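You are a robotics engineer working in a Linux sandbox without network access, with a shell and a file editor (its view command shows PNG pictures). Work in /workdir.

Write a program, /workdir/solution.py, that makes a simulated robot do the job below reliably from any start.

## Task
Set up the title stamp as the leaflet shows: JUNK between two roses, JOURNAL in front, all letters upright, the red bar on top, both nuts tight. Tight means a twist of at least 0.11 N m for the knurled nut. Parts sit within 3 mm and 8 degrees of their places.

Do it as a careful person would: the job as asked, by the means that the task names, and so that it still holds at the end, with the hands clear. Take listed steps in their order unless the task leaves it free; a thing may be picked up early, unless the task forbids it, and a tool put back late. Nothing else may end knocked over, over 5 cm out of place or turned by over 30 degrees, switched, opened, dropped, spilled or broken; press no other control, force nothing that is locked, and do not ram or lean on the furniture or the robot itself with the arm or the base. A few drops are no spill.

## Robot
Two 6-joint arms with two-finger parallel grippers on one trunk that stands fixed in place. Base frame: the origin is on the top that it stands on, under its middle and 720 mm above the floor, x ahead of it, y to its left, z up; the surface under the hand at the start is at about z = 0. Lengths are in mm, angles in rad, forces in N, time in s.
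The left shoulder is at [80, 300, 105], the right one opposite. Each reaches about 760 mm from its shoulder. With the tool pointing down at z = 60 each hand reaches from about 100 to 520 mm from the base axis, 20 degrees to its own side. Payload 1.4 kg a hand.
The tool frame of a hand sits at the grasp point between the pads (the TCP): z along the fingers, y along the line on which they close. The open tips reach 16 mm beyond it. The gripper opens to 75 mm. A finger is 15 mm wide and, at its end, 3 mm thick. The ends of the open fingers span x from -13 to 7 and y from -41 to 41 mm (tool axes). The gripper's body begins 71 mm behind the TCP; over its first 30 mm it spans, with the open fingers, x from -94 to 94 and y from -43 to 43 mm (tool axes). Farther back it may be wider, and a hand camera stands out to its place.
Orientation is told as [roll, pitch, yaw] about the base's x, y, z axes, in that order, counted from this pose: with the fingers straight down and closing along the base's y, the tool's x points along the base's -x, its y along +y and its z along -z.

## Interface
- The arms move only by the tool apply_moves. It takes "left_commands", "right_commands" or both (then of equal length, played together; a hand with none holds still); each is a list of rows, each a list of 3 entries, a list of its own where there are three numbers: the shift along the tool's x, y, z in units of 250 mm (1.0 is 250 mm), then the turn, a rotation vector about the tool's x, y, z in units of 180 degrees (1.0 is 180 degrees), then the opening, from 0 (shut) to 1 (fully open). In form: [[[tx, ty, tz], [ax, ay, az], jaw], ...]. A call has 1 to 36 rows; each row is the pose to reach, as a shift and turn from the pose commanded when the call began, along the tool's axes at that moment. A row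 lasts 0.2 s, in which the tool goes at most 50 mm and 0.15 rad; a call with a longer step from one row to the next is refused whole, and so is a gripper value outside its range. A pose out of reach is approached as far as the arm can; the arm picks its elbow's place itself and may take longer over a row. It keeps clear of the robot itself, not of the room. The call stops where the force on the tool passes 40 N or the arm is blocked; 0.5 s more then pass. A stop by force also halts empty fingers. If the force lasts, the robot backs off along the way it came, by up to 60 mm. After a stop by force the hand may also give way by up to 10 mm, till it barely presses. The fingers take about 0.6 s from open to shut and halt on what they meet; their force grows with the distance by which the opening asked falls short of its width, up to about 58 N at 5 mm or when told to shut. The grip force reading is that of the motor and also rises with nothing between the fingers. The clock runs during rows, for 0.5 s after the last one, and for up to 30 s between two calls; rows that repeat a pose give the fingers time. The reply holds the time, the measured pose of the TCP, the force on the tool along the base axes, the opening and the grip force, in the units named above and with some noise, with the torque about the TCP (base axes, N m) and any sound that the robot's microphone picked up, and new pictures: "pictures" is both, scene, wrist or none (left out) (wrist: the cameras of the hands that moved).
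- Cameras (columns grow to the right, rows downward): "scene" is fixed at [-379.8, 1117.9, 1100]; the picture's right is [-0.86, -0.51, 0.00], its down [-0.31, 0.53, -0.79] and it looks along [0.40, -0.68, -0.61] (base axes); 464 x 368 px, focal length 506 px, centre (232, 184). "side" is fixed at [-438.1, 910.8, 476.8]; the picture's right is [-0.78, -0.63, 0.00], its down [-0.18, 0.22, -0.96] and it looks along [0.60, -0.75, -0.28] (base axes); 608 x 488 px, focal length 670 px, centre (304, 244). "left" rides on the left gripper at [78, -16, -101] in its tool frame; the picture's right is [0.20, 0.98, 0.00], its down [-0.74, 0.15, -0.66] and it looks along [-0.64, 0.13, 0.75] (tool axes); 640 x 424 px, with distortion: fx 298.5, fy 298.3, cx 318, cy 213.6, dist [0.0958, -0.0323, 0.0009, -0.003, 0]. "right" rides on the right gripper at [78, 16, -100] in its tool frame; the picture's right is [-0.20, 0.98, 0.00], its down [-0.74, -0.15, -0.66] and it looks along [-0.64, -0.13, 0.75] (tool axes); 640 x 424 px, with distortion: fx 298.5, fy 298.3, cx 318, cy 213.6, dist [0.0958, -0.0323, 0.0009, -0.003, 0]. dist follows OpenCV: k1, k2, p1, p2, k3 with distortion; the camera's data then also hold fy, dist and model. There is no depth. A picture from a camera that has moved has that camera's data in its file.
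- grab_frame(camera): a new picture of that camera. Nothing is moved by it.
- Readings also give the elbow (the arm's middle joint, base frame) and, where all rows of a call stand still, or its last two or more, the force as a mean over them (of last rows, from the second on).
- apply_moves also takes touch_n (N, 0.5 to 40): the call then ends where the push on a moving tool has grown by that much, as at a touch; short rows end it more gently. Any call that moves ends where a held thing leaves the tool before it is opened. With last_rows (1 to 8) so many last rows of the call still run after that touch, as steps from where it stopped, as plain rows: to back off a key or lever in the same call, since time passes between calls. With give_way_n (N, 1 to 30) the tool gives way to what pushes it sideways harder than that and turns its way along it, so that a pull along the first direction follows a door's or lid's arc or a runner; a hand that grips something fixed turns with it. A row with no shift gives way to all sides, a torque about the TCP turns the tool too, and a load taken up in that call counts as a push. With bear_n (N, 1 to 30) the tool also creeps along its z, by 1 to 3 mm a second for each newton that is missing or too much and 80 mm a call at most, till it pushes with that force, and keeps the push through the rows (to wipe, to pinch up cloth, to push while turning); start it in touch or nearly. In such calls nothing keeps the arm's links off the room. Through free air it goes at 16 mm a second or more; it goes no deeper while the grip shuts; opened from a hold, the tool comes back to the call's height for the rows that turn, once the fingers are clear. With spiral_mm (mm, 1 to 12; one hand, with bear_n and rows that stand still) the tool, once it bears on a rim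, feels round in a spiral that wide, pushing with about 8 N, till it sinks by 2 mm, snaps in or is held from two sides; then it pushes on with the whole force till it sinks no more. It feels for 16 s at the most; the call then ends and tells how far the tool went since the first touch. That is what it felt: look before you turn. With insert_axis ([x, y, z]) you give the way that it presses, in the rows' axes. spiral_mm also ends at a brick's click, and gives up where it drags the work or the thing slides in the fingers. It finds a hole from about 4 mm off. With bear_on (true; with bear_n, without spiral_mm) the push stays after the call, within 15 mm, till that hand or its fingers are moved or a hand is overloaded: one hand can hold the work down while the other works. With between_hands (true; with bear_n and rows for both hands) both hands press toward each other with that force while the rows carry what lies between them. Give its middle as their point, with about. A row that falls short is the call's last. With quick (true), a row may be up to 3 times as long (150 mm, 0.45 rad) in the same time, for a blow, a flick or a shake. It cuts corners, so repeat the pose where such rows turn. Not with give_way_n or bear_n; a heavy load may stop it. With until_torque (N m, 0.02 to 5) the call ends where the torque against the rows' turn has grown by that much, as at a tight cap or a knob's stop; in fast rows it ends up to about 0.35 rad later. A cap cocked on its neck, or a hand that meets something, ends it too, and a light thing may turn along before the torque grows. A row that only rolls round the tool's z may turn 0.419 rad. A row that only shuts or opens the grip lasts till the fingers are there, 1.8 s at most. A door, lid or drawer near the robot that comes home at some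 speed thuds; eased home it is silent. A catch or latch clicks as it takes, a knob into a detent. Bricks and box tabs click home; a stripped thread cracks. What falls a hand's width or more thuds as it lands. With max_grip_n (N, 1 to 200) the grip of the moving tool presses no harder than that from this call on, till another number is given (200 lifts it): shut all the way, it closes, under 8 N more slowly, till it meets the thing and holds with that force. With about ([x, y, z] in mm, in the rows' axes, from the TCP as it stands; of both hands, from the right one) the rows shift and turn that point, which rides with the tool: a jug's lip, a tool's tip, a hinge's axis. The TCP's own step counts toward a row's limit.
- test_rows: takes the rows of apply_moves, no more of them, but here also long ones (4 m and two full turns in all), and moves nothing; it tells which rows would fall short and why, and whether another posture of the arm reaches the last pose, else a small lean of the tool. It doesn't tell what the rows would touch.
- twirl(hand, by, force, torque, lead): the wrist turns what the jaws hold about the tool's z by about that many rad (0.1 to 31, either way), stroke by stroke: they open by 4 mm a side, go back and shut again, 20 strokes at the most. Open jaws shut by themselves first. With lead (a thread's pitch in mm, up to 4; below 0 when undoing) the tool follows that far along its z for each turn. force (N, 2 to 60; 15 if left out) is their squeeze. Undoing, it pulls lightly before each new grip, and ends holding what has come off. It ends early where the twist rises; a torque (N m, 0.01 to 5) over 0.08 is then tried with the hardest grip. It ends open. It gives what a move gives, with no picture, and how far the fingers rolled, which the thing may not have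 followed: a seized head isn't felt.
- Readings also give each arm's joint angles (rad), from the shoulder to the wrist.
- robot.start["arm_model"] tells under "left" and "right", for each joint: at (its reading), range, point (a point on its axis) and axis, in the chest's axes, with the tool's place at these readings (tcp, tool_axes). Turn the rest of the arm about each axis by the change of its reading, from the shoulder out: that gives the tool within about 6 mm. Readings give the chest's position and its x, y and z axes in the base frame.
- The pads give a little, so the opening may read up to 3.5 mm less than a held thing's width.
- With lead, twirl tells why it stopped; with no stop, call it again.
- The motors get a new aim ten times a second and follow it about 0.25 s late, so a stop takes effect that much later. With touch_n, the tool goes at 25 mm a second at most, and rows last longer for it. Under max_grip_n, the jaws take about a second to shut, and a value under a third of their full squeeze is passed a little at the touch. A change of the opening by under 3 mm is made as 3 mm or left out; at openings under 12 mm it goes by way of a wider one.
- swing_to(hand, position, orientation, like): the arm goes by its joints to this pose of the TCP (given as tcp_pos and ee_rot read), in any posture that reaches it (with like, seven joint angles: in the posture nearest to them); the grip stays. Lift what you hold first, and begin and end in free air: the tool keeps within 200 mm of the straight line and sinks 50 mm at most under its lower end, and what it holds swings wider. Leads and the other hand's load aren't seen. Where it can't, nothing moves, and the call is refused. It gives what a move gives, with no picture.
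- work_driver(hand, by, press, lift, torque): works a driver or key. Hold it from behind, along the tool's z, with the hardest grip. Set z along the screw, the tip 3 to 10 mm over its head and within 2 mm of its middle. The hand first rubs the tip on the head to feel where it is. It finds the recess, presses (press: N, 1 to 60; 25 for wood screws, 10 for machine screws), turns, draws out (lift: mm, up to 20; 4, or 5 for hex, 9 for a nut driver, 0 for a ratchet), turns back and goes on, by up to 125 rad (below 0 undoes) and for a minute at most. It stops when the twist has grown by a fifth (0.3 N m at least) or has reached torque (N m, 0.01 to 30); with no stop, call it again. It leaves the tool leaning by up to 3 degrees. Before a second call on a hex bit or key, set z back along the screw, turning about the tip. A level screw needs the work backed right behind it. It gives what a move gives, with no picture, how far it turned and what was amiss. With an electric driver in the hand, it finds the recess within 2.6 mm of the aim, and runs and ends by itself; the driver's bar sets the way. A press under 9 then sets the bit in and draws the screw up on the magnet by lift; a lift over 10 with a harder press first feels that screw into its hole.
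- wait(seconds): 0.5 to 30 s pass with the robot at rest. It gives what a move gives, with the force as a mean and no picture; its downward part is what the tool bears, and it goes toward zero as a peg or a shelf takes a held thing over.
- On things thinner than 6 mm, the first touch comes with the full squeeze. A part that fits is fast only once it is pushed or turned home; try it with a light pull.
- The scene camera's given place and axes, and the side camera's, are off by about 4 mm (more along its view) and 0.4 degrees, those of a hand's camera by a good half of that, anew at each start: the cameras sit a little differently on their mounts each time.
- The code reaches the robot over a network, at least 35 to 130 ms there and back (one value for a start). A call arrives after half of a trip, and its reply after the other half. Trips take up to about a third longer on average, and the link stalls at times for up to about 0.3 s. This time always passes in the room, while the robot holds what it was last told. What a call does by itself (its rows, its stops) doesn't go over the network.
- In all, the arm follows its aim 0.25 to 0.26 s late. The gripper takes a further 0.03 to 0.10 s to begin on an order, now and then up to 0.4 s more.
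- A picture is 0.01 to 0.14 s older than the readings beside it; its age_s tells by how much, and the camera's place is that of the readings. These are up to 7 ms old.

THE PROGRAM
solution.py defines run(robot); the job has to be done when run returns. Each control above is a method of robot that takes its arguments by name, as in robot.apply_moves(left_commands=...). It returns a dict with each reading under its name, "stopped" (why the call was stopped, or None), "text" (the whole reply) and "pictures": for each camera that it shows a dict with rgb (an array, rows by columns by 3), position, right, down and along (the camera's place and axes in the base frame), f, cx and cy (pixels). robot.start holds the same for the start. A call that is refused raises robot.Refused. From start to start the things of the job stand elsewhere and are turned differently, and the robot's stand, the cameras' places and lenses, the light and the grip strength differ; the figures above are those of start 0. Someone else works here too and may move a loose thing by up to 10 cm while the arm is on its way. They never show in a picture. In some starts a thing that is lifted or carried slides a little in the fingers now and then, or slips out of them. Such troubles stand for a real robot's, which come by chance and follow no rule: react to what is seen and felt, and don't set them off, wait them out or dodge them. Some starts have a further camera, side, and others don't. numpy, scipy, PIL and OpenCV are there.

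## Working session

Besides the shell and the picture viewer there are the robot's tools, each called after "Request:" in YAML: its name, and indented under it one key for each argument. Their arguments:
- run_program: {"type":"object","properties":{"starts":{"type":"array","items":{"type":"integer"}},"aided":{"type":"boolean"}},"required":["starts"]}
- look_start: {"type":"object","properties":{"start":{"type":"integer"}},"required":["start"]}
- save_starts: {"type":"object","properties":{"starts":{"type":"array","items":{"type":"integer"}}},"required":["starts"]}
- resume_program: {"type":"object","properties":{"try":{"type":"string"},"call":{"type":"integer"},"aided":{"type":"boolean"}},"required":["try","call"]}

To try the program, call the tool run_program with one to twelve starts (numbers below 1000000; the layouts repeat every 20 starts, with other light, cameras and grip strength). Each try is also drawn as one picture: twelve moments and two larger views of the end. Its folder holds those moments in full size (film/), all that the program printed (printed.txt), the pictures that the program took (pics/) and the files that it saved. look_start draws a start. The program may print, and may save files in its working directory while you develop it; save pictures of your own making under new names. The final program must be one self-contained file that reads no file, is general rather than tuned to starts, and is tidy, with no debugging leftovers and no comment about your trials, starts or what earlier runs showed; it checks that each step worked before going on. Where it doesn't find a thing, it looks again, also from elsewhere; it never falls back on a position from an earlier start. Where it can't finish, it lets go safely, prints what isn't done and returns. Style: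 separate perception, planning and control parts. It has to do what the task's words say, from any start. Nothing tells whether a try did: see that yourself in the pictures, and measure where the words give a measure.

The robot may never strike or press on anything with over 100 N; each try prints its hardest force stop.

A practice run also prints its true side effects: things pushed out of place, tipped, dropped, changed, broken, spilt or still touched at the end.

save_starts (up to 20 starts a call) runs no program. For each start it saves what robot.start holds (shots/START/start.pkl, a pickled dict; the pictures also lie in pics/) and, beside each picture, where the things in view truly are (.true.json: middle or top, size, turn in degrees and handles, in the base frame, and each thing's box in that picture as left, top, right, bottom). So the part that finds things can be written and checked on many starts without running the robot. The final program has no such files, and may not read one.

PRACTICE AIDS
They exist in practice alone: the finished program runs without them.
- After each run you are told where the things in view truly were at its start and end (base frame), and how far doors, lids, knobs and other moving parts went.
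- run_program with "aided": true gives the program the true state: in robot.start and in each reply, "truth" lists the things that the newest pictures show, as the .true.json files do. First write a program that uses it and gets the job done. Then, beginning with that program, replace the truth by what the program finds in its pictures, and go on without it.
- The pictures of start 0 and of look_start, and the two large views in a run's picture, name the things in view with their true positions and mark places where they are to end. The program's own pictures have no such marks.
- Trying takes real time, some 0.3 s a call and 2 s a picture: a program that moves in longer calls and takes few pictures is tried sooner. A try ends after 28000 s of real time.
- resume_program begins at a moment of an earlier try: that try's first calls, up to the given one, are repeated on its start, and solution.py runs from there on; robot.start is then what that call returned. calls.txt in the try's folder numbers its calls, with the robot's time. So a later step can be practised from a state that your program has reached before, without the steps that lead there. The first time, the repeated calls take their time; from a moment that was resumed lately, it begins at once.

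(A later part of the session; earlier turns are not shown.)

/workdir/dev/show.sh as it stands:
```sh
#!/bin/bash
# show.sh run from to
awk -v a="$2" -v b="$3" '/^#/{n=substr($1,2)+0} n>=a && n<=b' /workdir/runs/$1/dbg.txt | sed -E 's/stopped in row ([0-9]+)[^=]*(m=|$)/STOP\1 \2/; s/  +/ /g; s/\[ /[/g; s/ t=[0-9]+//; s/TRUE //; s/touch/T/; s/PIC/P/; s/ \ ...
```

Request:
run_program:
  starts: [40,41,42,43,44,45,46,47,48,49,50,51]
  aided: true

```text
start 40: the program ran to its end; ended at 1525 s after 689 calls; force stops 0; side effects: none; picture: runs/022_start40/film.png
truly, at the start (base frame, mm): rose stamp middle [310.0, 325.0, 27.0], turned -90.0 degrees; letter j stamp middle [250.0, 325.0, 27.0], turned -90.0 degrees; letter u stamp middle [250.0, -265.0, 27.0], turned 0.0 degrees; letter n stamp middle [250.0, 225.0, 27.0], turned 0.0 degrees; letter k stamp middle [310.0, -265.0, 27.0], turned -90.0 degrees; rose stamp middle [250.0, -165.0, 27.0], turned -180.0 degrees; letter j stamp middle [250.0, -215.0, 27.0], turned -90.0 degrees; letter o stamp middle [250.0, 275.0, 27.0], turned -90.0 degrees; letter u stamp middle [310.0, 175.0, 27.0], turned -180.0 degrees; letter r stamp middle [310.0, -115.0, 27.0], turned -90.0 degrees; letter n stamp middle [310.0, 275.0, 27.0], turned 0.0 degrees; letter a stamp middle [250.0, 175.0, 27.0], turned -90.0 degrees; letter l stamp middle [310.0, -165.0, 27.0], turned -90.0 degrees; pressure bar middle [385.0, 30.0, 31.0], turned -90.0 degrees; knurled nut middle [380.0, 186.0, 12.0], turned -90.0 degrees; knurled nut middle [380.0, -126.0, 12.0], turned -90.0 degrees
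truly, at the end (base frame, mm): rose stamp middle [296.0, 77.0, 27.0], turned -90.0 degrees; letter j stamp middle [254.0, 87.0, 27.0], turned -90.0 degrees; letter u stamp middle [296.0, 39.0, 27.0], turned -90.0 degrees; letter n stamp middle [254.0, 11.0, 27.0], turned -90.0 degrees; letter k stamp middle [296.0, 1.0, 27.0], turned -90.0 degrees; rose stamp middle [296.0, -18.0, 27.0], turned -90.0 degrees; letter j stamp middle [296.0, 58.0, 27.0], turned -90.0 degrees; letter o stamp middle [254.0, 68.0, 27.0], turned -90.0 degrees; letter u stamp middle [254.0, 49.0, 27.0], turned -90.0 degrees; letter r stamp middle [254.0, 30.0, 27.0], turned -90.0 degrees; letter n stamp middle [296.0, 20.0, 27.0], turned -90.0 degrees; letter a stamp middle [254.0, -8.0, 27.0], turned -90.0 degrees; letter l stamp middle [254.0, -27.0, 27.0], turned -90.0 degrees; pressure bar middle [274.0, 30.0, 65.0], turned -90.0 degrees; knurled nut middle [276.0, 112.0, 59.0], turned -104.0 degrees; knurled nut middle [274.0, -52.0, 59.0], turned -37.0 degrees
The title stamp is set up.

start 41: the program ran to its end; ended at 911 s after 486 calls; force stops 0; side effects: none; picture: runs/022_start41/film.png
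truly, at the start (base frame, mm): rose stamp middle [310.0, 325.0, 27.0], turned -90.0 degrees; letter j stamp middle [250.0, 325.0, 27.0], turned -90.0 degrees; letter u stamp middle [250.0, -265.0, 27.0], turned 0.0 degrees; letter n stamp middle [250.0, 225.0, 27.0], turned 0.0 degrees; letter k stamp middle [310.0, -265.0, 27.0], turned -90.0 degrees; rose stamp middle [250.0, -165.0, 27.0], turned -180.0 degrees; letter j stamp middle [250.0, -215.0, 27.0], turned -90.0 degrees; letter o stamp middle [250.0, 275.0, 27.0], turned -90.0 degrees; letter u stamp middle [310.0, 175.0, 27.0], turned -180.0 degrees; letter r stamp middle [310.0, -115.0, 27.0], turned -90.0 degrees; letter n stamp middle [310.0, 275.0, 27.0], turned 0.0 degrees; letter l stamp middle [310.0, -165.0, 27.0], turned -90.0 degrees; pressure bar middle [385.0, 30.0, 31.0], turned -90.0 degrees; knurled nut middle [380.0, 186.0, 12.0], turned -90.0 degrees; knurled nut middle [380.0, -126.0, 12.0], turned -90.0 degrees; letter e stamp middle [310.0, 225.0, 27.0], turned -90.0 degrees
truly, at the end (base frame, mm): rose stamp middle [296.0, 78.0, 27.0], turned -90.0 degrees; letter j stamp middle [254.0, 87.0, 27.0], turned -90.0 degrees; letter u stamp middle [296.0, 40.0, 27.0], turned -90.0 degrees; letter n stamp middle [296.0, 21.0, 27.0], turned -90.0 degrees; letter k stamp middle [296.0, 2.0, 27.0], turned -90.0 degrees; rose stamp middle [296.0, -17.0, 27.0], turned -90.0 degrees; letter j stamp middle [296.0, 59.0, 27.0], turned -90.0 degrees; letter o stamp middle [254.0, 68.0, 27.0], turned -90.0 degrees; letter u stamp middle [254.0, 49.0, 27.0], turned -90.0 degrees; letter r stamp middle [254.0, 30.0, 27.0], turned -90.0 degrees; letter n stamp middle [254.0, 11.0, 27.0], turned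 -90.0 degrees; letter l stamp middle [254.0, -27.0, 27.0], turned -90.0 degrees; pressure bar middle [275.0, 31.0, 65.0], turned -90.0 degrees; knurled nut middle [275.0, 113.0, 59.0], turned -101.0 degrees; knurled nut middle [276.0, -51.0, 59.0], turned -37.0 degrees; letter e stamp middle [310.0, 225.0, 27.0], turned -90.0 degrees
The title stamp is set up.

start 42: the program ran to its end; ended at 861 s after 446 calls; force stops 0; side effects: none; picture: runs/022_start42/film.png
truly, at the start (base frame, mm): rose stamp middle [310.0, 275.0, 27.0], turned -90.0 degrees; letter j stamp middle [250.0, 275.0, 27.0], turned -90.0 degrees; letter u stamp middle [250.0, -315.0, 27.0], turned 0.0 degrees; letter n stamp middle [250.0, 175.0, 27.0], turned 0.0 degrees; letter k stamp middle [310.0, -315.0, 27.0], turned -90.0 degrees; rose stamp middle [250.0, -215.0, 27.0], turned -180.0 degrees; letter j stamp middle [250.0, -265.0, 27.0], turned -90.0 degrees; letter o stamp middle [250.0, 225.0, 27.0], turned -90.0 degrees; letter u stamp middle [310.0, 125.0, 27.0], turned -180.0 degrees; letter r stamp middle [310.0, -165.0, 27.0], turned -90.0 degrees; letter n stamp middle [310.0, 225.0, 27.0], turned 0.0 degrees; letter a stamp middle [250.0, 125.0, 27.0], turned -90.0 degrees; letter l stamp middle [310.0, -215.0, 27.0], turned -90.0 degrees; pressure bar middle [385.0, -20.0, 31.0], turned -90.0 degrees; knurled nut middle [372.0, 118.0, 12.0], turned -57.0 degrees; knurled nut middle [380.0, -176.0, 12.0], turned -90.0 degrees
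truly, at the end (base frame, mm): rose stamp middle [296.0, 28.0, 27.0], turned 180.0 degrees; letter j stamp middle [254.0, 37.0, 27.0], turned -90.0 degrees; letter u stamp middle [296.0, -10.0, 27.0], turned -90.0 degrees; letter n stamp middle [296.0, -30.0, 27.0], turned -90.0 degrees; letter k stamp middle [296.0, -49.0, 27.0], turned -90.0 degrees; rose stamp middle [296.0, -68.0, 27.0], turned 180.0 degrees; letter j stamp middle [296.0, 8.0, 27.0], turned -90.0 degrees; letter o stamp middle [254.0, 18.0, 27.0], turned -90.0 degrees; letter u stamp middle [254.0, -1.0, 27.0], turned -90.0 degrees; letter n stamp middle [255.0, -39.0, 27.0], turned -90.0 degrees; letter a stamp middle [254.0, -58.0, 27.0], turned -90.0 degrees; letter l stamp middle [254.0, -77.0, 27.0], turned -90.0 degrees; pressure bar middle [274.0, -21.0, 65.0], turned -90.0 degrees; knurled nut middle [276.0, 62.0, 59.0], turned -13.0 degrees; knurled nut middle [275.0, -102.0, 59.0], turned -35.0 degrees; letter m stamp middle [310.0, -265.0, 27.0], turned 180.0 degrees
The title stamp is set up.

start 43: the program ran to its end; ended at 1971 s after 643 calls; force stops 0; side effects: ts peg9 is still touched; picture: runs/022_start43/film.png
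truly, at the start (base frame, mm): rose stamp middle [310.0, 225.0, 27.0], turned -90.0 degrees; letter j stamp middle [250.0, 225.0, 27.0], turned -90.0 degrees; letter u stamp middle [250.0, -365.0, 27.0], turned 0.0 degrees; letter n stamp middle [250.0, 125.0, 27.0], turned 0.0 degrees; letter k stamp middle [310.0, -365.0, 27.0], turned -90.0 degrees; rose stamp middle [250.0, -265.0, 27.0], turned -180.0 degrees; letter j stamp middle [250.0, -315.0, 27.0], turned -90.0 degrees; letter o stamp middle [250.0, 175.0, 27.0], turned -90.0 degrees; letter u stamp middle [310.0, 75.0, 27.0], turned -180.0 degrees; letter r stamp middle [310.0, -215.0, 27.0], turned -90.0 degrees; letter n stamp middle [310.0, 175.0, 27.0], turned 0.0 degrees; letter a stamp middle [250.0, 75.0, 27.0], turned -90.0 degrees; letter l stamp middle [310.0, -265.0, 27.0], turned -90.0 degrees; pressure bar middle [385.0, -70.0, 31.0], turned -90.0 degrees; knurled nut middle [380.0, 86.0, 12.0], turned -90.0 degrees; knurled nut middle [380.0, -226.0, 12.0], turned -90.0 degrees
truly, at the end (base frame, mm): rose stamp middle [296.0, -22.0, 27.0], turned -180.0 degrees; letter j stamp middle [254.0, -13.0, 27.0], turned -90.0 degrees; letter u stamp middle [254.0, -51.0, 27.0], turned -90.0 degrees; letter n stamp middle [296.0, -79.0, 27.0], turned -90.0 degrees; letter k stamp middle [296.0, -99.0, 27.0], turned -90.0 degrees; rose stamp middle [296.0, -118.0, 27.0], turned 180.0 degrees; letter j stamp middle [296.0, -42.0, 27.0], turned -90.0 degrees; letter o stamp middle [254.0, -32.0, 27.0], turned -90.0 degrees; letter u stamp middle [296.0, -61.0, 27.0], turned -90.0 degrees; letter r stamp middle [192.0, -429.0, 97.0], turned -83.0 degrees; letter n stamp middle [310.0, 175.0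, 27.0], turned 0.0 degrees; letter a stamp middle [250.0, 75.0, 27.0], turned -90.0 degrees; letter l stamp middle [310.0, -265.0, 27.0], turned -90.0 degrees; pressure bar middle [385.0, -70.0, 31.0], turned -90.0 degrees; knurled nut middle [380.0, 86.0, 12.0], turned -90.0 degrees; knurled nut middle [380.0, -226.0, 12.0], turned -90.0 degrees
                                       ^^^^^^^^^^
  File "solution.py", line 2263, in f
    if _time.time() - _T0 > globals().get('CAP', 2700): raise RuntimeError('wall time cap')
                                                        ^^^^^^^^^^^^^^^^^^^^^^^^^^^^^^^^^^^
RuntimeError: wall time cap

start 44: the program ran to its end; ended at 756 s after 432 calls; force stops 0; side effects: none; picture: runs/022_start44/film.png
truly, at the start (base frame, mm): rose stamp middle [310.0, 275.0, 27.0], turned -90.0 degrees; letter j stamp middle [250.0, 275.0, 27.0], turned -90.0 degrees; letter u stamp middle [250.0, -315.0, 27.0], turned 0.0 degrees; letter n stamp middle [250.0, 175.0, 27.0], turned 0.0 degrees; letter k stamp middle [310.0, -315.0, 27.0], turned -90.0 degrees; rose stamp middle [250.0, -215.0, 27.0], turned -180.0 degrees; letter j stamp middle [250.0, -265.0, 27.0], turned -90.0 degrees; letter o stamp middle [250.0, 225.0, 27.0], turned -90.0 degrees; letter u stamp middle [310.0, 125.0, 27.0], turned -180.0 degrees; letter r stamp middle [310.0, -165.0, 27.0], turned -90.0 degrees; letter n stamp middle [310.0, 225.0, 27.0], turned 0.0 degrees; letter a stamp middle [250.0, 125.0, 27.0], turned -90.0 degrees; letter l stamp middle [310.0, -215.0, 27.0], turned -90.0 degrees; pressure bar middle [385.0, -20.0, 31.0], turned -90.0 degrees; knurled nut middle [383.0, 122.0, 12.0], turned 96.0 degrees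; knurled nut middle [380.0, -176.0, 12.0], turned -90.0 degrees
truly, at the end (base frame, mm): rose stamp middle [296.0, 28.0, 27.0], turned 180.0 degrees; letter j stamp middle [254.0, 37.0, 27.0], turned -90.0 degrees; letter u stamp middle [296.0, -11.0, 27.0], turned -90.0 degrees; letter n stamp middle [296.0, -29.0, 27.0], turned -90.0 degrees; letter k stamp middle [296.0, -49.0, 27.0], turned -90.0 degrees; rose stamp middle [296.0, -67.0, 27.0], turned -90.0 degrees; letter j stamp middle [296.0, 8.0, 27.0], turned -90.0 degrees; letter o stamp middle [254.0, 18.0, 27.0], turned -90.0 degrees; letter u stamp middle [254.0, -1.0, 27.0], turned -90.0 degrees; letter r stamp middle [254.0, -20.0, 27.0], turned -90.0 degrees; letter n stamp middle [254.0, -39.0, 27.0], turned -90.0 degrees; letter a stamp middle [254.0, -58.0, 27.0], turned -90.0 degrees; letter l stamp middle [254.0, -77.0, 27.0], turned -90.0 degrees; pressure bar middle [275.0, -19.0, 65.0], turned -90.0 degrees; knurled nut middle [276.0, 62.0, 59.0], turned 90.0 degrees; knurled nut middle [275.0, -102.0, 59.0], turned -36.0 degrees
The title stamp is set up.

start 45: the program ran to its end; ended at 925 s after 488 calls; force stops 0; side effects: none; picture: runs/022_start45/film.png
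truly, at the start (base frame, mm): rose stamp middle [310.0, 275.0, 27.0], turned -90.0 degrees; letter j stamp middle [250.0, 275.0, 27.0], turned -90.0 degrees; letter u stamp middle [250.0, -315.0, 27.0], turned 0.0 degrees; letter n stamp middle [250.0, 175.0, 27.0], turned 0.0 degrees; letter k stamp middle [310.0, -315.0, 27.0], turned -90.0 degrees; rose stamp middle [250.0, -215.0, 27.0], turned -180.0 degrees; letter j stamp middle [250.0, -265.0, 27.0], turned -90.0 degrees; letter o stamp middle [250.0, 225.0, 27.0], turned -90.0 degrees; letter u stamp middle [310.0, 125.0, 27.0], turned -180.0 degrees; letter r stamp middle [310.0, -165.0, 27.0], turned -90.0 degrees; letter n stamp middle [310.0, 225.0, 27.0], turned 0.0 degrees; letter a stamp middle [250.0, 125.0, 27.0], turned -90.0 degrees; letter l stamp middle [310.0, -215.0, 27.0], turned -90.0 degrees; pressure bar middle [399.0, -112.0, 23.0], turned 60.0 degrees; knurled nut middle [383.0, 126.0, 12.0], turned -176.0 degrees; knurled nut middle [396.0, -187.0, 12.0], turned -179.0 degrees
truly, at the end (base frame, mm): rose stamp middle [296.0, 27.0, 27.0], turned -180.0 degrees; letter j stamp middle [296.0, 8.0, 27.0], turned -90.0 degrees; letter u stamp middle [254.0, -1.0, 27.0], turned -90.0 degrees; letter n stamp middle [254.0, -39.0, 27.0], turned -90.0 degrees; letter k stamp middle [296.0, -49.0, 27.0], turned -90.0 degrees; rose stamp middle [296.0, -68.0, 27.0], turned -90.0 degrees; letter j stamp middle [254.0, 37.0, 27.0], turned -90.0 degrees; letter o stamp middle [254.0, 18.0, 27.0], turned -90.0 degrees; letter u stamp middle [296.0, -11.0, 27.0], turned -90.0 degrees; letter r stamp middle [254.0, -20.0, 27.0], turned -90.0 degrees; letter n stamp middle [296.0, -30.0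, 27.0], turned -90.0 degrees; letter a stamp middle [254.0, -58.0, 27.0], turned -90.0 degrees; letter l stamp middle [254.0, -77.0, 27.0], turned -90.0 degrees; pressure bar middle [275.0, -20.0, 65.0], turned 90.0 degrees; knurled nut middle [276.0, 61.0, 59.0], turned -171.0 degrees; knurled nut middle [276.0, -103.0, 59.0], turned -178.0 degrees
The title stamp is set up.

start 46: the program ran to its end; ended at 859 s after 482 calls; force stops 0; side effects: none; picture: runs/022_start46/film.png
truly, at the start (base frame, mm): rose stamp middle [310.0, 175.0, 27.0], turned -90.0 degrees; letter j stamp middle [250.0, 175.0, 27.0], turned -90.0 degrees; letter u stamp middle [250.0, -415.0, 27.0], turned 0.0 degrees; letter n stamp middle [250.0, 75.0, 27.0], turned 0.0 degrees; letter k stamp middle [310.0, -415.0, 27.0], turned -90.0 degrees; rose stamp middle [250.0, -315.0, 27.0], turned -180.0 degrees; letter j stamp middle [250.0, -365.0, 27.0], turned -90.0 degrees; letter o stamp middle [250.0, 125.0, 27.0], turned -90.0 degrees; letter u stamp middle [310.0, 25.0, 27.0], turned -180.0 degrees; letter r stamp middle [310.0, -265.0, 27.0], turned -90.0 degrees; letter n stamp middle [310.0, 125.0, 27.0], turned 0.0 degrees; letter a stamp middle [250.0, 25.0, 27.0], turned -90.0 degrees; letter l stamp middle [310.0, -315.0, 27.0], turned -90.0 degrees; pressure bar middle [385.0, -120.0, 31.0], turned -90.0 degrees; knurled nut middle [360.0, 19.0, 12.0], turned -15.0 degrees; knurled nut middle [380.0, -276.0, 12.0], turned -90.0 degrees
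truly, at the end (base frame, mm): rose stamp middle [296.0, -73.0, 27.0], turned -180.0 degrees; letter j stamp middle [296.0, -92.0, 27.0], turned -90.0 degrees; letter u stamp middle [254.0, -101.0, 27.0], turned -90.0 degrees; letter n stamp middle [254.0, -139.0, 27.0], turned -90.0 degrees; letter k stamp middle [296.0, -149.0, 27.0], turned -90.0 degrees; rose stamp middle [296.0, -168.0, 27.0], turned -90.0 degrees; letter j stamp middle [254.0, -63.0, 27.0], turned -90.0 degrees; letter o stamp middle [254.0, -82.0, 27.0], turned -90.0 degrees; letter u stamp middle [296.0, -111.0, 27.0], turned -90.0 degrees; letter r stamp middle [254.0, -120.0, 27.0], turned -90.0 degrees; letter n stamp middle [296.0, -130.0, 27.0], turned -90.0 degrees; letter a stamp middle [254.0, -158.0, 27.0], turned -90.0 degrees; letter l stamp middle [254.0, -177.0, 27.0], turned -90.0 degrees; pressure bar middle [275.0, -120.0, 65.0], turned -90.0 degrees; knurled nut middle [275.0, -203.0, 59.0], turned 1.0 degrees; knurled nut middle [276.0, -39.0, 59.0], turned -37.0 degrees
The title stamp is set up.

start 47: the program ran to its end; ended at 944 s after 484 calls; force stops 0; side effects: none; picture: runs/022_start47/film.png
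truly, at the start (base frame, mm): rose stamp middle [310.0, 275.0, 27.0], turned -90.0 degrees; letter j stamp middle [250.0, 275.0, 27.0], turned -90.0 degrees; letter u stamp middle [250.0, -315.0, 27.0], turned 0.0 degrees; letter n stamp middle [250.0, 175.0, 27.0], turned 0.0 degrees; letter k stamp middle [310.0, -315.0, 27.0], turned -90.0 degrees; rose stamp middle [250.0, -215.0, 27.0], turned -180.0 degrees; letter j stamp middle [250.0, -265.0, 27.0], turned -90.0 degrees; letter o stamp middle [250.0, 225.0, 27.0], turned -90.0 degrees; letter u stamp middle [310.0, 125.0, 27.0], turned -180.0 degrees; letter r stamp middle [310.0, -165.0, 27.0], turned -90.0 degrees; letter n stamp middle [310.0, 225.0, 27.0], turned 0.0 degrees; letter l stamp middle [310.0, -215.0, 27.0], turned -90.0 degrees; pressure bar middle [397.0, 7.0, 31.0], turned 77.0 degrees; knurled nut middle [380.0, 136.0, 12.0], turned -90.0 degrees; knurled nut middle [380.0, -176.0, 12.0], turned -90.0 degrees; letter m stamp middle [310.0, -265.0, 27.0], turned -180.0 degrees
truly, at the end (base frame, mm): rose stamp middle [296.0, 27.0, 27.0], turned 180.0 degrees; letter j stamp middle [254.0, 37.0, 27.0], turned -90.0 degrees; letter u stamp middle [296.0, -11.0, 27.0], turned -90.0 degrees; letter n stamp middle [296.0, -30.0, 27.0], turned -90.0 degrees; letter k stamp middle [296.0, -49.0, 27.0], turned -90.0 degrees; rose stamp middle [296.0, -68.0, 27.0], turned 180.0 degrees; letter j stamp middle [296.0, 8.0, 27.0], turned -90.0 degrees; letter o stamp middle [254.0, 18.0, 27.0], turned -90.0 degrees; letter u stamp middle [254.0, -1.0, 27.0], turned -90.0 degrees; letter r stamp middle [254.0, -20.0, 27.0], turned -90.0 degrees; letter n stamp middle [254.0, -39.0, 27.0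], turned -90.0 degrees; letter a stamp middle [254.0, -58.0, 27.0], turned -90.0 degrees; letter l stamp middle [254.0, -77.0, 27.0], turned -90.0 degrees; pressure bar middle [275.0, -20.0, 65.0], turned 90.0 degrees; knurled nut middle [276.0, 61.0, 59.0], turned -156.0 degrees; knurled nut middle [275.0, -103.0, 59.0], turned -90.0 degrees
The title stamp is set up.

start 48: the program ran to its end; ended at 1110 s after 543 calls; force stops 0; side effects: none; picture: runs/022_start48/film.png
truly, at the start (base frame, mm): rose stamp middle [310.0, 325.0, 27.0], turned -90.0 degrees; letter j stamp middle [271.0, 345.0, 27.0], turned -48.0 degrees; letter u stamp middle [250.0, -265.0, 27.0], turned 0.0 degrees; letter n stamp middle [250.0, 225.0, 27.0], turned 0.0 degrees; letter k stamp middle [310.0, -265.0, 27.0], turned -90.0 degrees; rose stamp middle [250.0, -165.0, 27.0], turned -180.0 degrees; letter j stamp middle [250.0, -215.0, 27.0], turned -90.0 degrees; letter o stamp middle [250.0, 275.0, 27.0], turned -90.0 degrees; letter u stamp middle [310.0, 175.0, 27.0], turned -180.0 degrees; letter r stamp middle [310.0, -115.0, 27.0], turned -90.0 degrees; letter n stamp middle [310.0, 275.0, 27.0], turned 0.0 degrees; letter a stamp middle [250.0, 175.0, 27.0], turned -90.0 degrees; letter l stamp middle [310.0, -165.0, 27.0], turned -90.0 degrees; pressure bar middle [386.0, 58.0, 31.0], turned -95.0 degrees; knurled nut middle [380.0, 186.0, 12.0], turned -90.0 degrees; knurled nut middle [366.0, -118.0, 12.0], turned 110.0 degrees
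truly, at the end (base frame, mm): rose stamp middle [296.0, 77.0, 27.0], turned -90.0 degrees; letter j stamp middle [254.0, 87.0, 27.0], turned -90.0 degrees; letter u stamp middle [296.0, 39.0, 27.0], turned -90.0 degrees; letter n stamp middle [296.0, 20.0, 27.0], turned -90.0 degrees; letter k stamp middle [296.0, 1.0, 27.0], turned -90.0 degrees; rose stamp middle [296.0, -18.0, 27.0], turned -90.0 degrees; letter j stamp middle [296.0, 58.0, 27.0], turned -90.0 degrees; letter o stamp middle [254.0, 68.0, 27.0], turned -90.0 degrees; letter u stamp middle [254.0, 48.0, 27.0], turned -90.0 degrees; letter r stamp middle [254.0, 29.0, 27.0], turned -90.0 degrees; letter n stamp middle [254.0, 10.0, 27.0], turned -90.0 degrees; letter a stamp middle [254.0, -8.0, 27.0], turned -90.0 degrees; letter l stamp middle [254.0, -28.0, 27.0], turned -90.0 degrees; pressure bar middle [274.0, 30.0, 65.0], turned -90.0 degrees; knurled nut middle [275.0, 111.0, 59.0], turned -75.0 degrees; knurled nut middle [275.0, -53.0, 59.0], turned 132.0 degrees
The title stamp is set up.

start 49: the program ran to its end; ended at 904 s after 497 calls; force stops 0; side effects: none; picture: runs/022_start49/film.png
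truly, at the start (base frame, mm): rose stamp middle [310.0, 275.0, 27.0], turned -90.0 degrees; letter j stamp middle [250.0, 275.0, 27.0], turned -90.0 degrees; letter u stamp middle [250.0, -315.0, 27.0], turned 0.0 degrees; letter n stamp middle [250.0, 175.0, 27.0], turned 0.0 degrees; letter k stamp middle [310.0, -315.0, 27.0], turned -90.0 degrees; rose stamp middle [250.0, -215.0, 27.0], turned -180.0 degrees; letter j stamp middle [250.0, -265.0, 27.0], turned -90.0 degrees; letter o stamp middle [250.0, 225.0, 27.0], turned -90.0 degrees; letter u stamp middle [310.0, 125.0, 27.0], turned -180.0 degrees; letter r stamp middle [310.0, -165.0, 27.0], turned -90.0 degrees; letter n stamp middle [310.0, 225.0, 27.0], turned 0.0 degrees; letter a stamp middle [250.0, 125.0, 27.0], turned -90.0 degrees; letter l stamp middle [310.0, -215.0, 27.0], turned -90.0 degrees; pressure bar middle [397.0, -125.0, 28.0], turned -76.0 degrees; knurled nut middle [380.0, 136.0, 12.0], turned -90.0 degrees; knurled nut middle [380.0, -176.0, 12.0], turned -90.0 degrees
truly, at the end (base frame, mm): rose stamp middle [296.0, 28.0, 27.0], turned 180.0 degrees; letter j stamp middle [254.0, 37.0, 27.0], turned -90.0 degrees; letter u stamp middle [296.0, -10.0, 27.0], turned -90.0 degrees; letter n stamp middle [296.0, -30.0, 27.0], turned -90.0 degrees; letter k stamp middle [296.0, -49.0, 27.0], turned -90.0 degrees; rose stamp middle [296.0, -68.0, 27.0], turned -90.0 degrees; letter j stamp middle [296.0, 8.0, 27.0], turned -90.0 degrees; letter o stamp middle [254.0, 18.0, 27.0], turned -90.0 degrees; letter u stamp middle [254.0, -1.0, 27.0], turned -90.0 degrees; letter r stamp middle [254.0, -20.0, 27.0], turned -90.0 degrees; letter n stamp middle [254.0, -39.0, 27.0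], turned -90.0 degrees; letter l stamp middle [254.0, -77.0, 27.0], turned -90.0 degrees; pressure bar middle [276.0, -20.0, 65.0], turned -90.0 degrees; knurled nut middle [276.0, 62.0, 59.0], turned -135.0 degrees; knurled nut middle [276.0, -102.0, 59.0], turned -36.0 degrees; letter m stamp middle [310.0, -265.0, 27.0], turned 180.0 degrees
The title stamp is set up.

start 50: the program ran to its end; ended at 1379 s after 651 calls; force stops 0; side effects: none; picture: runs/022_start50/film.png
truly, at the start (base frame, mm): rose stamp middle [310.0, 275.0, 27.0], turned -90.0 degrees; letter j stamp middle [250.0, 275.0, 27.0], turned -90.0 degrees; letter u stamp middle [250.0, -315.0, 27.0], turned 0.0 degrees; letter n stamp middle [250.0, 175.0, 27.0], turned 0.0 degrees; letter k stamp middle [310.0, -315.0, 27.0], turned -90.0 degrees; rose stamp middle [250.0, -215.0, 27.0], turned -180.0 degrees; letter j stamp middle [250.0, -265.0, 27.0], turned -90.0 degrees; letter o stamp middle [250.0, 225.0, 27.0], turned -90.0 degrees; letter u stamp middle [310.0, 125.0, 27.0], turned -180.0 degrees; letter r stamp middle [310.0, -165.0, 27.0], turned -90.0 degrees; letter n stamp middle [310.0, 225.0, 27.0], turned 0.0 degrees; letter a stamp middle [250.0, 125.0, 27.0], turned -90.0 degrees; letter l stamp middle [310.0, -215.0, 27.0], turned -90.0 degrees; pressure bar middle [385.0, -20.0, 31.0], turned -90.0 degrees; knurled nut middle [380.0, 136.0, 12.0], turned -90.0 degrees; knurled nut middle [380.0, -176.0, 12.0], turned -90.0 degrees
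truly, at the end (base frame, mm): rose stamp middle [296.0, 28.0, 27.0], turned 180.0 degrees; letter j stamp middle [254.0, 37.0, 27.0], turned -90.0 degrees; letter u stamp middle [254.0, -1.0, 27.0], turned -90.0 degrees; letter n stamp middle [296.0, -29.0, 27.0], turned -90.0 degrees; letter k stamp middle [296.0, -49.0, 27.0], turned -90.0 degrees; rose stamp middle [296.0, -68.0, 27.0], turned -90.0 degrees; letter j stamp middle [296.0, 9.0, 27.0], turned -90.0 degrees; letter o stamp middle [254.0, 18.0, 27.0], turned -90.0 degrees; letter u stamp middle [296.0, -10.0, 27.0], turned -89.0 degrees; letter r stamp middle [254.0, -20.0, 27.0], turned -90.0 degrees; letter n stamp middle [254.0, -39.0, 27.0], turned -90.0 degrees; letter a stamp middle [254.0, -58.0, 27.0], turned -90.0 degrees; letter l stamp middle [254.0, -77.0, 27.0], turned -90.0 degrees; pressure bar middle [276.0, -20.0, 65.0], turned -90.0 degrees; knurled nut middle [275.0, 62.0, 59.0], turned 136.0 degrees; knurled nut middle [275.0, -102.0, 59.0], turned -36.0 degrees
The title stamp is set up.

start 51: the program ran to its end; ended at 1207 s after 719 calls; force stops 0; side effects: none; picture: runs/022_start51/film.png
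truly, at the start (base frame, mm): rose stamp middle [310.0, 275.0, 27.0], turned -90.0 degrees; letter j stamp middle [250.0, 275.0, 27.0], turned -90.0 degrees; letter u stamp middle [250.0, -315.0, 27.0], turned 0.0 degrees; letter n stamp middle [250.0, 175.0, 27.0], turned 0.0 degrees; letter k stamp middle [310.0, -315.0, 27.0], turned -90.0 degrees; rose stamp middle [250.0, -215.0, 27.0], turned -180.0 degrees; letter j stamp middle [250.0, -265.0, 27.0], turned -90.0 degrees; letter o stamp middle [250.0, 225.0, 27.0], turned -90.0 degrees; letter u stamp middle [310.0, 125.0, 27.0], turned -180.0 degrees; letter r stamp middle [310.0, -165.0, 27.0], turned -90.0 degrees; letter n stamp middle [310.0, 225.0, 27.0], turned 0.0 degrees; letter a stamp middle [250.0, 125.0, 27.0], turned -90.0 degrees; letter l stamp middle [310.0, -215.0, 27.0], turned -90.0 degrees; pressure bar middle [385.0, -20.0, 31.0], turned -90.0 degrees; knurled nut middle [390.0, 125.0, 12.0], turned -1.0 degrees; knurled nut middle [380.0, -176.0, 12.0], turned -90.0 degrees
truly, at the end (base frame, mm): rose stamp middle [298.0, 28.0, 27.0], turned -180.0 degrees; letter j stamp middle [298.0, 9.0, 27.0], turned -90.0 degrees; letter u stamp middle [256.0, 0.0, 27.0], turned -90.0 degrees; letter n stamp middle [298.0, -29.0, 27.0], turned -90.0 degrees; letter k stamp middle [298.0, -48.0, 27.0], turned -90.0 degrees; rose stamp middle [298.0, -67.0, 27.0], turned 90.0 degrees; letter j stamp middle [256.0, 38.0, 27.0], turned -90.0 degrees; letter o stamp middle [256.0, 19.0, 27.0], turned -90.0 degrees; letter u stamp middle [298.0, -10.0, 27.0], turned -90.0 degrees; letter r stamp middle [256.0, -19.0, 27.0], turned -90.0 degrees; letter n stamp middle [256.0, -38.0, 27.0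], turned -90.0 degrees; letter a stamp middle [256.0, -57.0, 27.0], turned -90.0 degrees; letter l stamp middle [256.0, -76.0, 27.0], turned -90.0 degrees; pressure bar middle [276.0, -19.0, 65.0], turned -90.0 degrees; knurled nut middle [277.0, 63.0, 59.0], turned 22.0 degrees; knurled nut middle [276.0, -101.0, 59.0], turned -73.0 degrees
The title stamp is set up.
```

```bash
cd /workdir && for s in 40 41 42 44 45 46 47 48 49 50 51; do echo "== $s $(tail -1 runs/022_start$s/dbg.txt): $(awk '/^#/{n=$1} /^SETBACK/{ $1=""; print n $0}' runs/022_start$s/dbg.txt | grep -v 'slipped out' | sed 's/ the / /' | tr '\n' ';' | cut -c1-330) drops $(grep -c 'NOTE DROP' runs/022_start$s/dbg.txt) slips $(grep -c 'slipped out' runs/022_start$s/dbg.txt)"; done; awk '/^#/{n=$1} /^(SETBACK|NOTE|Traceback|==)/{print n,$0}' runs/022_start43/dbg.txt | cut -c1-150 | tail -32
```

```text
== 40 END wall 1842 cpu 319: #139 stamp isn't where it was;#669 nut isn't seen on its stud; drops 3 slips 3
== 41 END wall 1199 cpu 84:  drops 4 slips 4
== 42 END wall 1165 cpu 93:  drops 4 slips 4
== 44 END wall 1035 cpu 53:  drops 3 slips 3
== 45 END wall 1206 cpu 84:  drops 3 slips 5
== 46 END wall 1176 cpu 66:  drops 3 slips 3
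== 47 END wall 1256 cpu 102:  drops 3 slips 3
== 48 END wall 1449 cpu 130:  drops 4 slips 5
== 49 END wall 1181 cpu 70: #314 knurled nut isn't where it was; drops 2 slips 2
== 50 END wall 1561 cpu 152: #312 nut is upside down and slides over the thread;#340 knurled nut isn't where it was; drops 4 slips 4
== 51 END wall 1898 cpu 87: #658 nut doesn't get tight; drops 2 slips 2
#13 == rose stamp left [ 35.1 295.3  48. ] -> [21.  47.5 48. ] tilt 0>0 slant 8>8 w14+16 cost 2.7 holder [0. 0. 0.] wall 29
#28 == stamp J right [ -25.  -244.8   48. ] -> [20.5 28.5 48. ] tilt 0>0 slant 0>0 w14+16 cost 3.4 holder [-0.4 -0.1  0.1] wall 58
#40 == stamp U right [ 35.1 144.9  48. ] -> [20.6  9.5 48. ] tilt 0>0 slant 16>16 w14+16 cost 5.5 holder [-0.3 -0.   0.2] wall 83
#57 == stamp N left [-25.1 195.   48. ] -> [20.8 -9.5 48. ] tilt 0>0 slant 16>16 w14+16 cost 7.5 holder [-0.2 -0.1  0.1] wall 112
#72 == stamp K right [  35.1 -295.3   48. ] -> [ 20.7 -28.7  48. ] tilt 0>0 slant 0>0 w14+16 cost 3.7 holder [-0.3 -0.2 -0.1] wall 147
#79 NOTE DROP stamp K at [ 23.4 -81.4 103.2]
#82 SETBACK the stamp K slipped out
#87 NOTE found stamp K at [ 21.3 -74.3  43. ] tilt 0 missing 1>0 TRUE d=[0.7 0.3 0. ] tilt 0 vs 0
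#87 == stamp K right [ 21.3 -74.3  64. ] -> [-70.  60.  48.] tilt 0>0 slant 0>0 w14+16 cost 7.1 holder [-0.3 -0.2 -0.1] wall 192
#96 == stamp K right [-70.  60.  48.] -> [ 20.8 -28.7  48. ] tilt 0>0 slant 0>0 w14+16 cost 1.9 holder [-0.2 -0.2 -0. ] wall 217
#111 == rose stamp right [ -25. -195.   48.] -> [ 20.7 -47.6  48. ] tilt 0>0 slant 0>0 w14+16 cost 2.3 holder [-0.4 -0.2  0.1] wall 252
#123 == stamp J left [-25.1 295.4  48. ] -> [-21.5  56.9  48. ] tilt 0>0 slant 0>0 w14+16 cost 1.3 holder [-0.6 -0.1 -0.1] wall 275
#138 == stamp O left [-24.9 245.3  48. ] -> [-21.3  38.   48. ] tilt 0>0 slant 0>0 w14+16 cost 1.9 holder [-0.2  0.   0. ] wall 308
#149 == stamp U right [ -25.1 -295.2   48. ] -> [-70.  60.  48.] tilt 0>0 slant 0>0 w14+16 cost 7.7 holder [-0.3 -0.   0.1] wall 333
#161 == stamp U right [-70.  60.  48.] -> [-21.3  18.8  48. ] tilt 0>0 slant 0>0 w14+16 cost 2.4 holder [-0.3 -0.2 -0.1] wall 361
#173 == stamp R right [  35.1 -145.    48. ] -> [-21.2  -0.3  48. ] tilt 0>0 slant 0>0 w14+16 cost 2.1 holder [-0.2 -0.3 -0.1] wall 389
#177 NOTE DROP stamp R at [  21.5 -113.4  120.7]
#180 SETBACK the stamp R slipped out
#189 NOTE found stamp at [   2.  -151.7   12.7] tilt 90 missing 1>0 TRUE d=[-0.  -0.3  0.3] tilt 90 vs 90
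#189 == stamp right [   4.2 -172.6   12.9] -> [ 115.  -266.7   48.6] tilt 90>9 slant 36>45 w14+5 cost 45.2 holder [-0.4 -0.1 -0.1] wall 454
#478 SETBACK it wasn't found
#643 Traceback (most recent call last):
```

```bash
cd /workdir && ls runs | tail -15 && wc -l src/*.py && dev/show.sh 022_start43 185 207 260 | cut -c1-260 | head -90
```

```text
021_start32
021_start34
021_start36
022_start40
022_start41
022_start42
022_start43
022_start44
022_start45
022_start46
022_start47
022_start48
022_start49
022_start50
022_start51
    55 src/a_head.py
   179 src/b_geom.py
   252 src/c_edges.py
   201 src/d_kit.py
    21 src/e_hand.py
   174 src/f_labels.py
   254 src/g_things.py
   236 src/h_find.py
    65 src/m_scene.py
   337 src/n_plan.py
   179 src/p_arm.py
   258 src/q_skills.py
   214 src/z_run.py
  2425 total
#185 r P [18.4 -113.3 130.] y=94 [0.1 -0.1] F=[1.6,0.8,0.9] w=0.0 
#186 r P [-1.2 -149.8 129.4] y=-39 [-0.1 -0.] F=[1.9,0.4,1.4] w=0.0 
#188 r P [-2.1 -153.2 129.6] y=23 [-0.1 -0.1] F=[-0.1,-0.8,0.0] w=0.0 
#189 r P [1.9 -154.7 129.9] y=86 [-0.1 -0.1] F=[2.0,1.1,0.5] w=0.0 
NOTE found stamp at [2. -151.7 12.7] tilt 90 missing 1>0 d=[-0. -0.3 0.3] tilt 90 vs 90
== stamp right [4.2 -172.6 12.9] -> [115. -266.7 48.6] tilt 90>9 slant 36>45 w14+5 cost 45.2 holder [-0.4 -0.1 -0.1] wall 454
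#190 r P [0.6 -163.2 53.7] y=96 [-0.4 -35.1] F=[-0.9,-0.1,0.5] w=19.0 
#191 r T P [3.1 -161.9 41.3] y=96 [-0.6 -35.5] F=[0.4,-0.1,0.9] w=19.0 
#192 r T P [3.9 -160.9 27.7] y=96 [-0.8 -35.5] F=[-0.4,-0.4,1.2] w=19.0 
#193 r T P [3.6 -158.9 27.1] y=97 [0.3 -35.9] F=[-2.6,-0.2,-0.2] w=19.0 
#194 r P [3.3 -157.7 27.1] y=97 [0.3 -36.2] F=[2.0,-0.8,-0.3] w=13.2 
#195 r P [3.2 -158.8 75.7] y=97 [0.3 -36.1] F=[1.2,-0.6,-1.1] w=13.2 m=[-0.9 -127.2 61.3] d=[0.2 -3.9 0.5] tilt 90 vs 90
#196 r [104.1 -273. 89.2] y=-72 [16.7 39.5] F=[-2.6,2.6,0.6] w=13.2 
#197 r P [115.5 -284.4 53.1] y=-90 [1. 44.9] F=[-2.2,1.5,0.4] w=13.2 m=[116. -275.3 19.4] d=[0.3 0.2 3.8] tilt 9 vs 9
#198 r P [114.9 -282.3 51.4] y=-90 [-0.4 44.5] F=[-1.0,-0.5,-1.0] w=13.2 m=[114.7 -273.4 17.7] d=[0.2 0.1 3.6] tilt 9 vs 9
#199 r T [115.1 -280.9 37.7] y=-90 [-0.4 44.6] F=[-0.4,-2.1,2.9] w=13.2 
#200 r [115.2 -280.6 36.4] y=-90 [-0.4 44.7] F=[-0.1,0.9,-0.4] w=20.2 
#201 r P [116.3 -282.7 58.4] y=-90 [-0. 44.6] F=[1.7,-1.5,-1.0] w=20.2 
#202 r P [112.1 -266.2 128.9] y=-68 [0.1 0.5] F=[2.9,-1.5,1.4] w=13.0 
#203 r P [110.5 -269.1 129.] y=-6 [0. -0.] F=[-3.2,-0.9,-1.2] w=13.0 
#204 r P [111.6 -272.9 128.7] y=57 [0.3 0.3] F=[3.0,-0.4,-0.6] w=13.0 
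#205 r P [125. -311. 129.3] y=-76 [-0.3 -0.] F=[1.6,0.6,1.1] w=13.0 
#206 r P [120.4 -315.9 130.2] y=-14 [-0.1 -0.3] F=[-1.3,-0.1,0.7] w=13.0 
#207 r P [121.3 -316.6 129.8] y=49 [0.2 0.1] F=[-3.7,1.3,-1.0] w=13.0 
```

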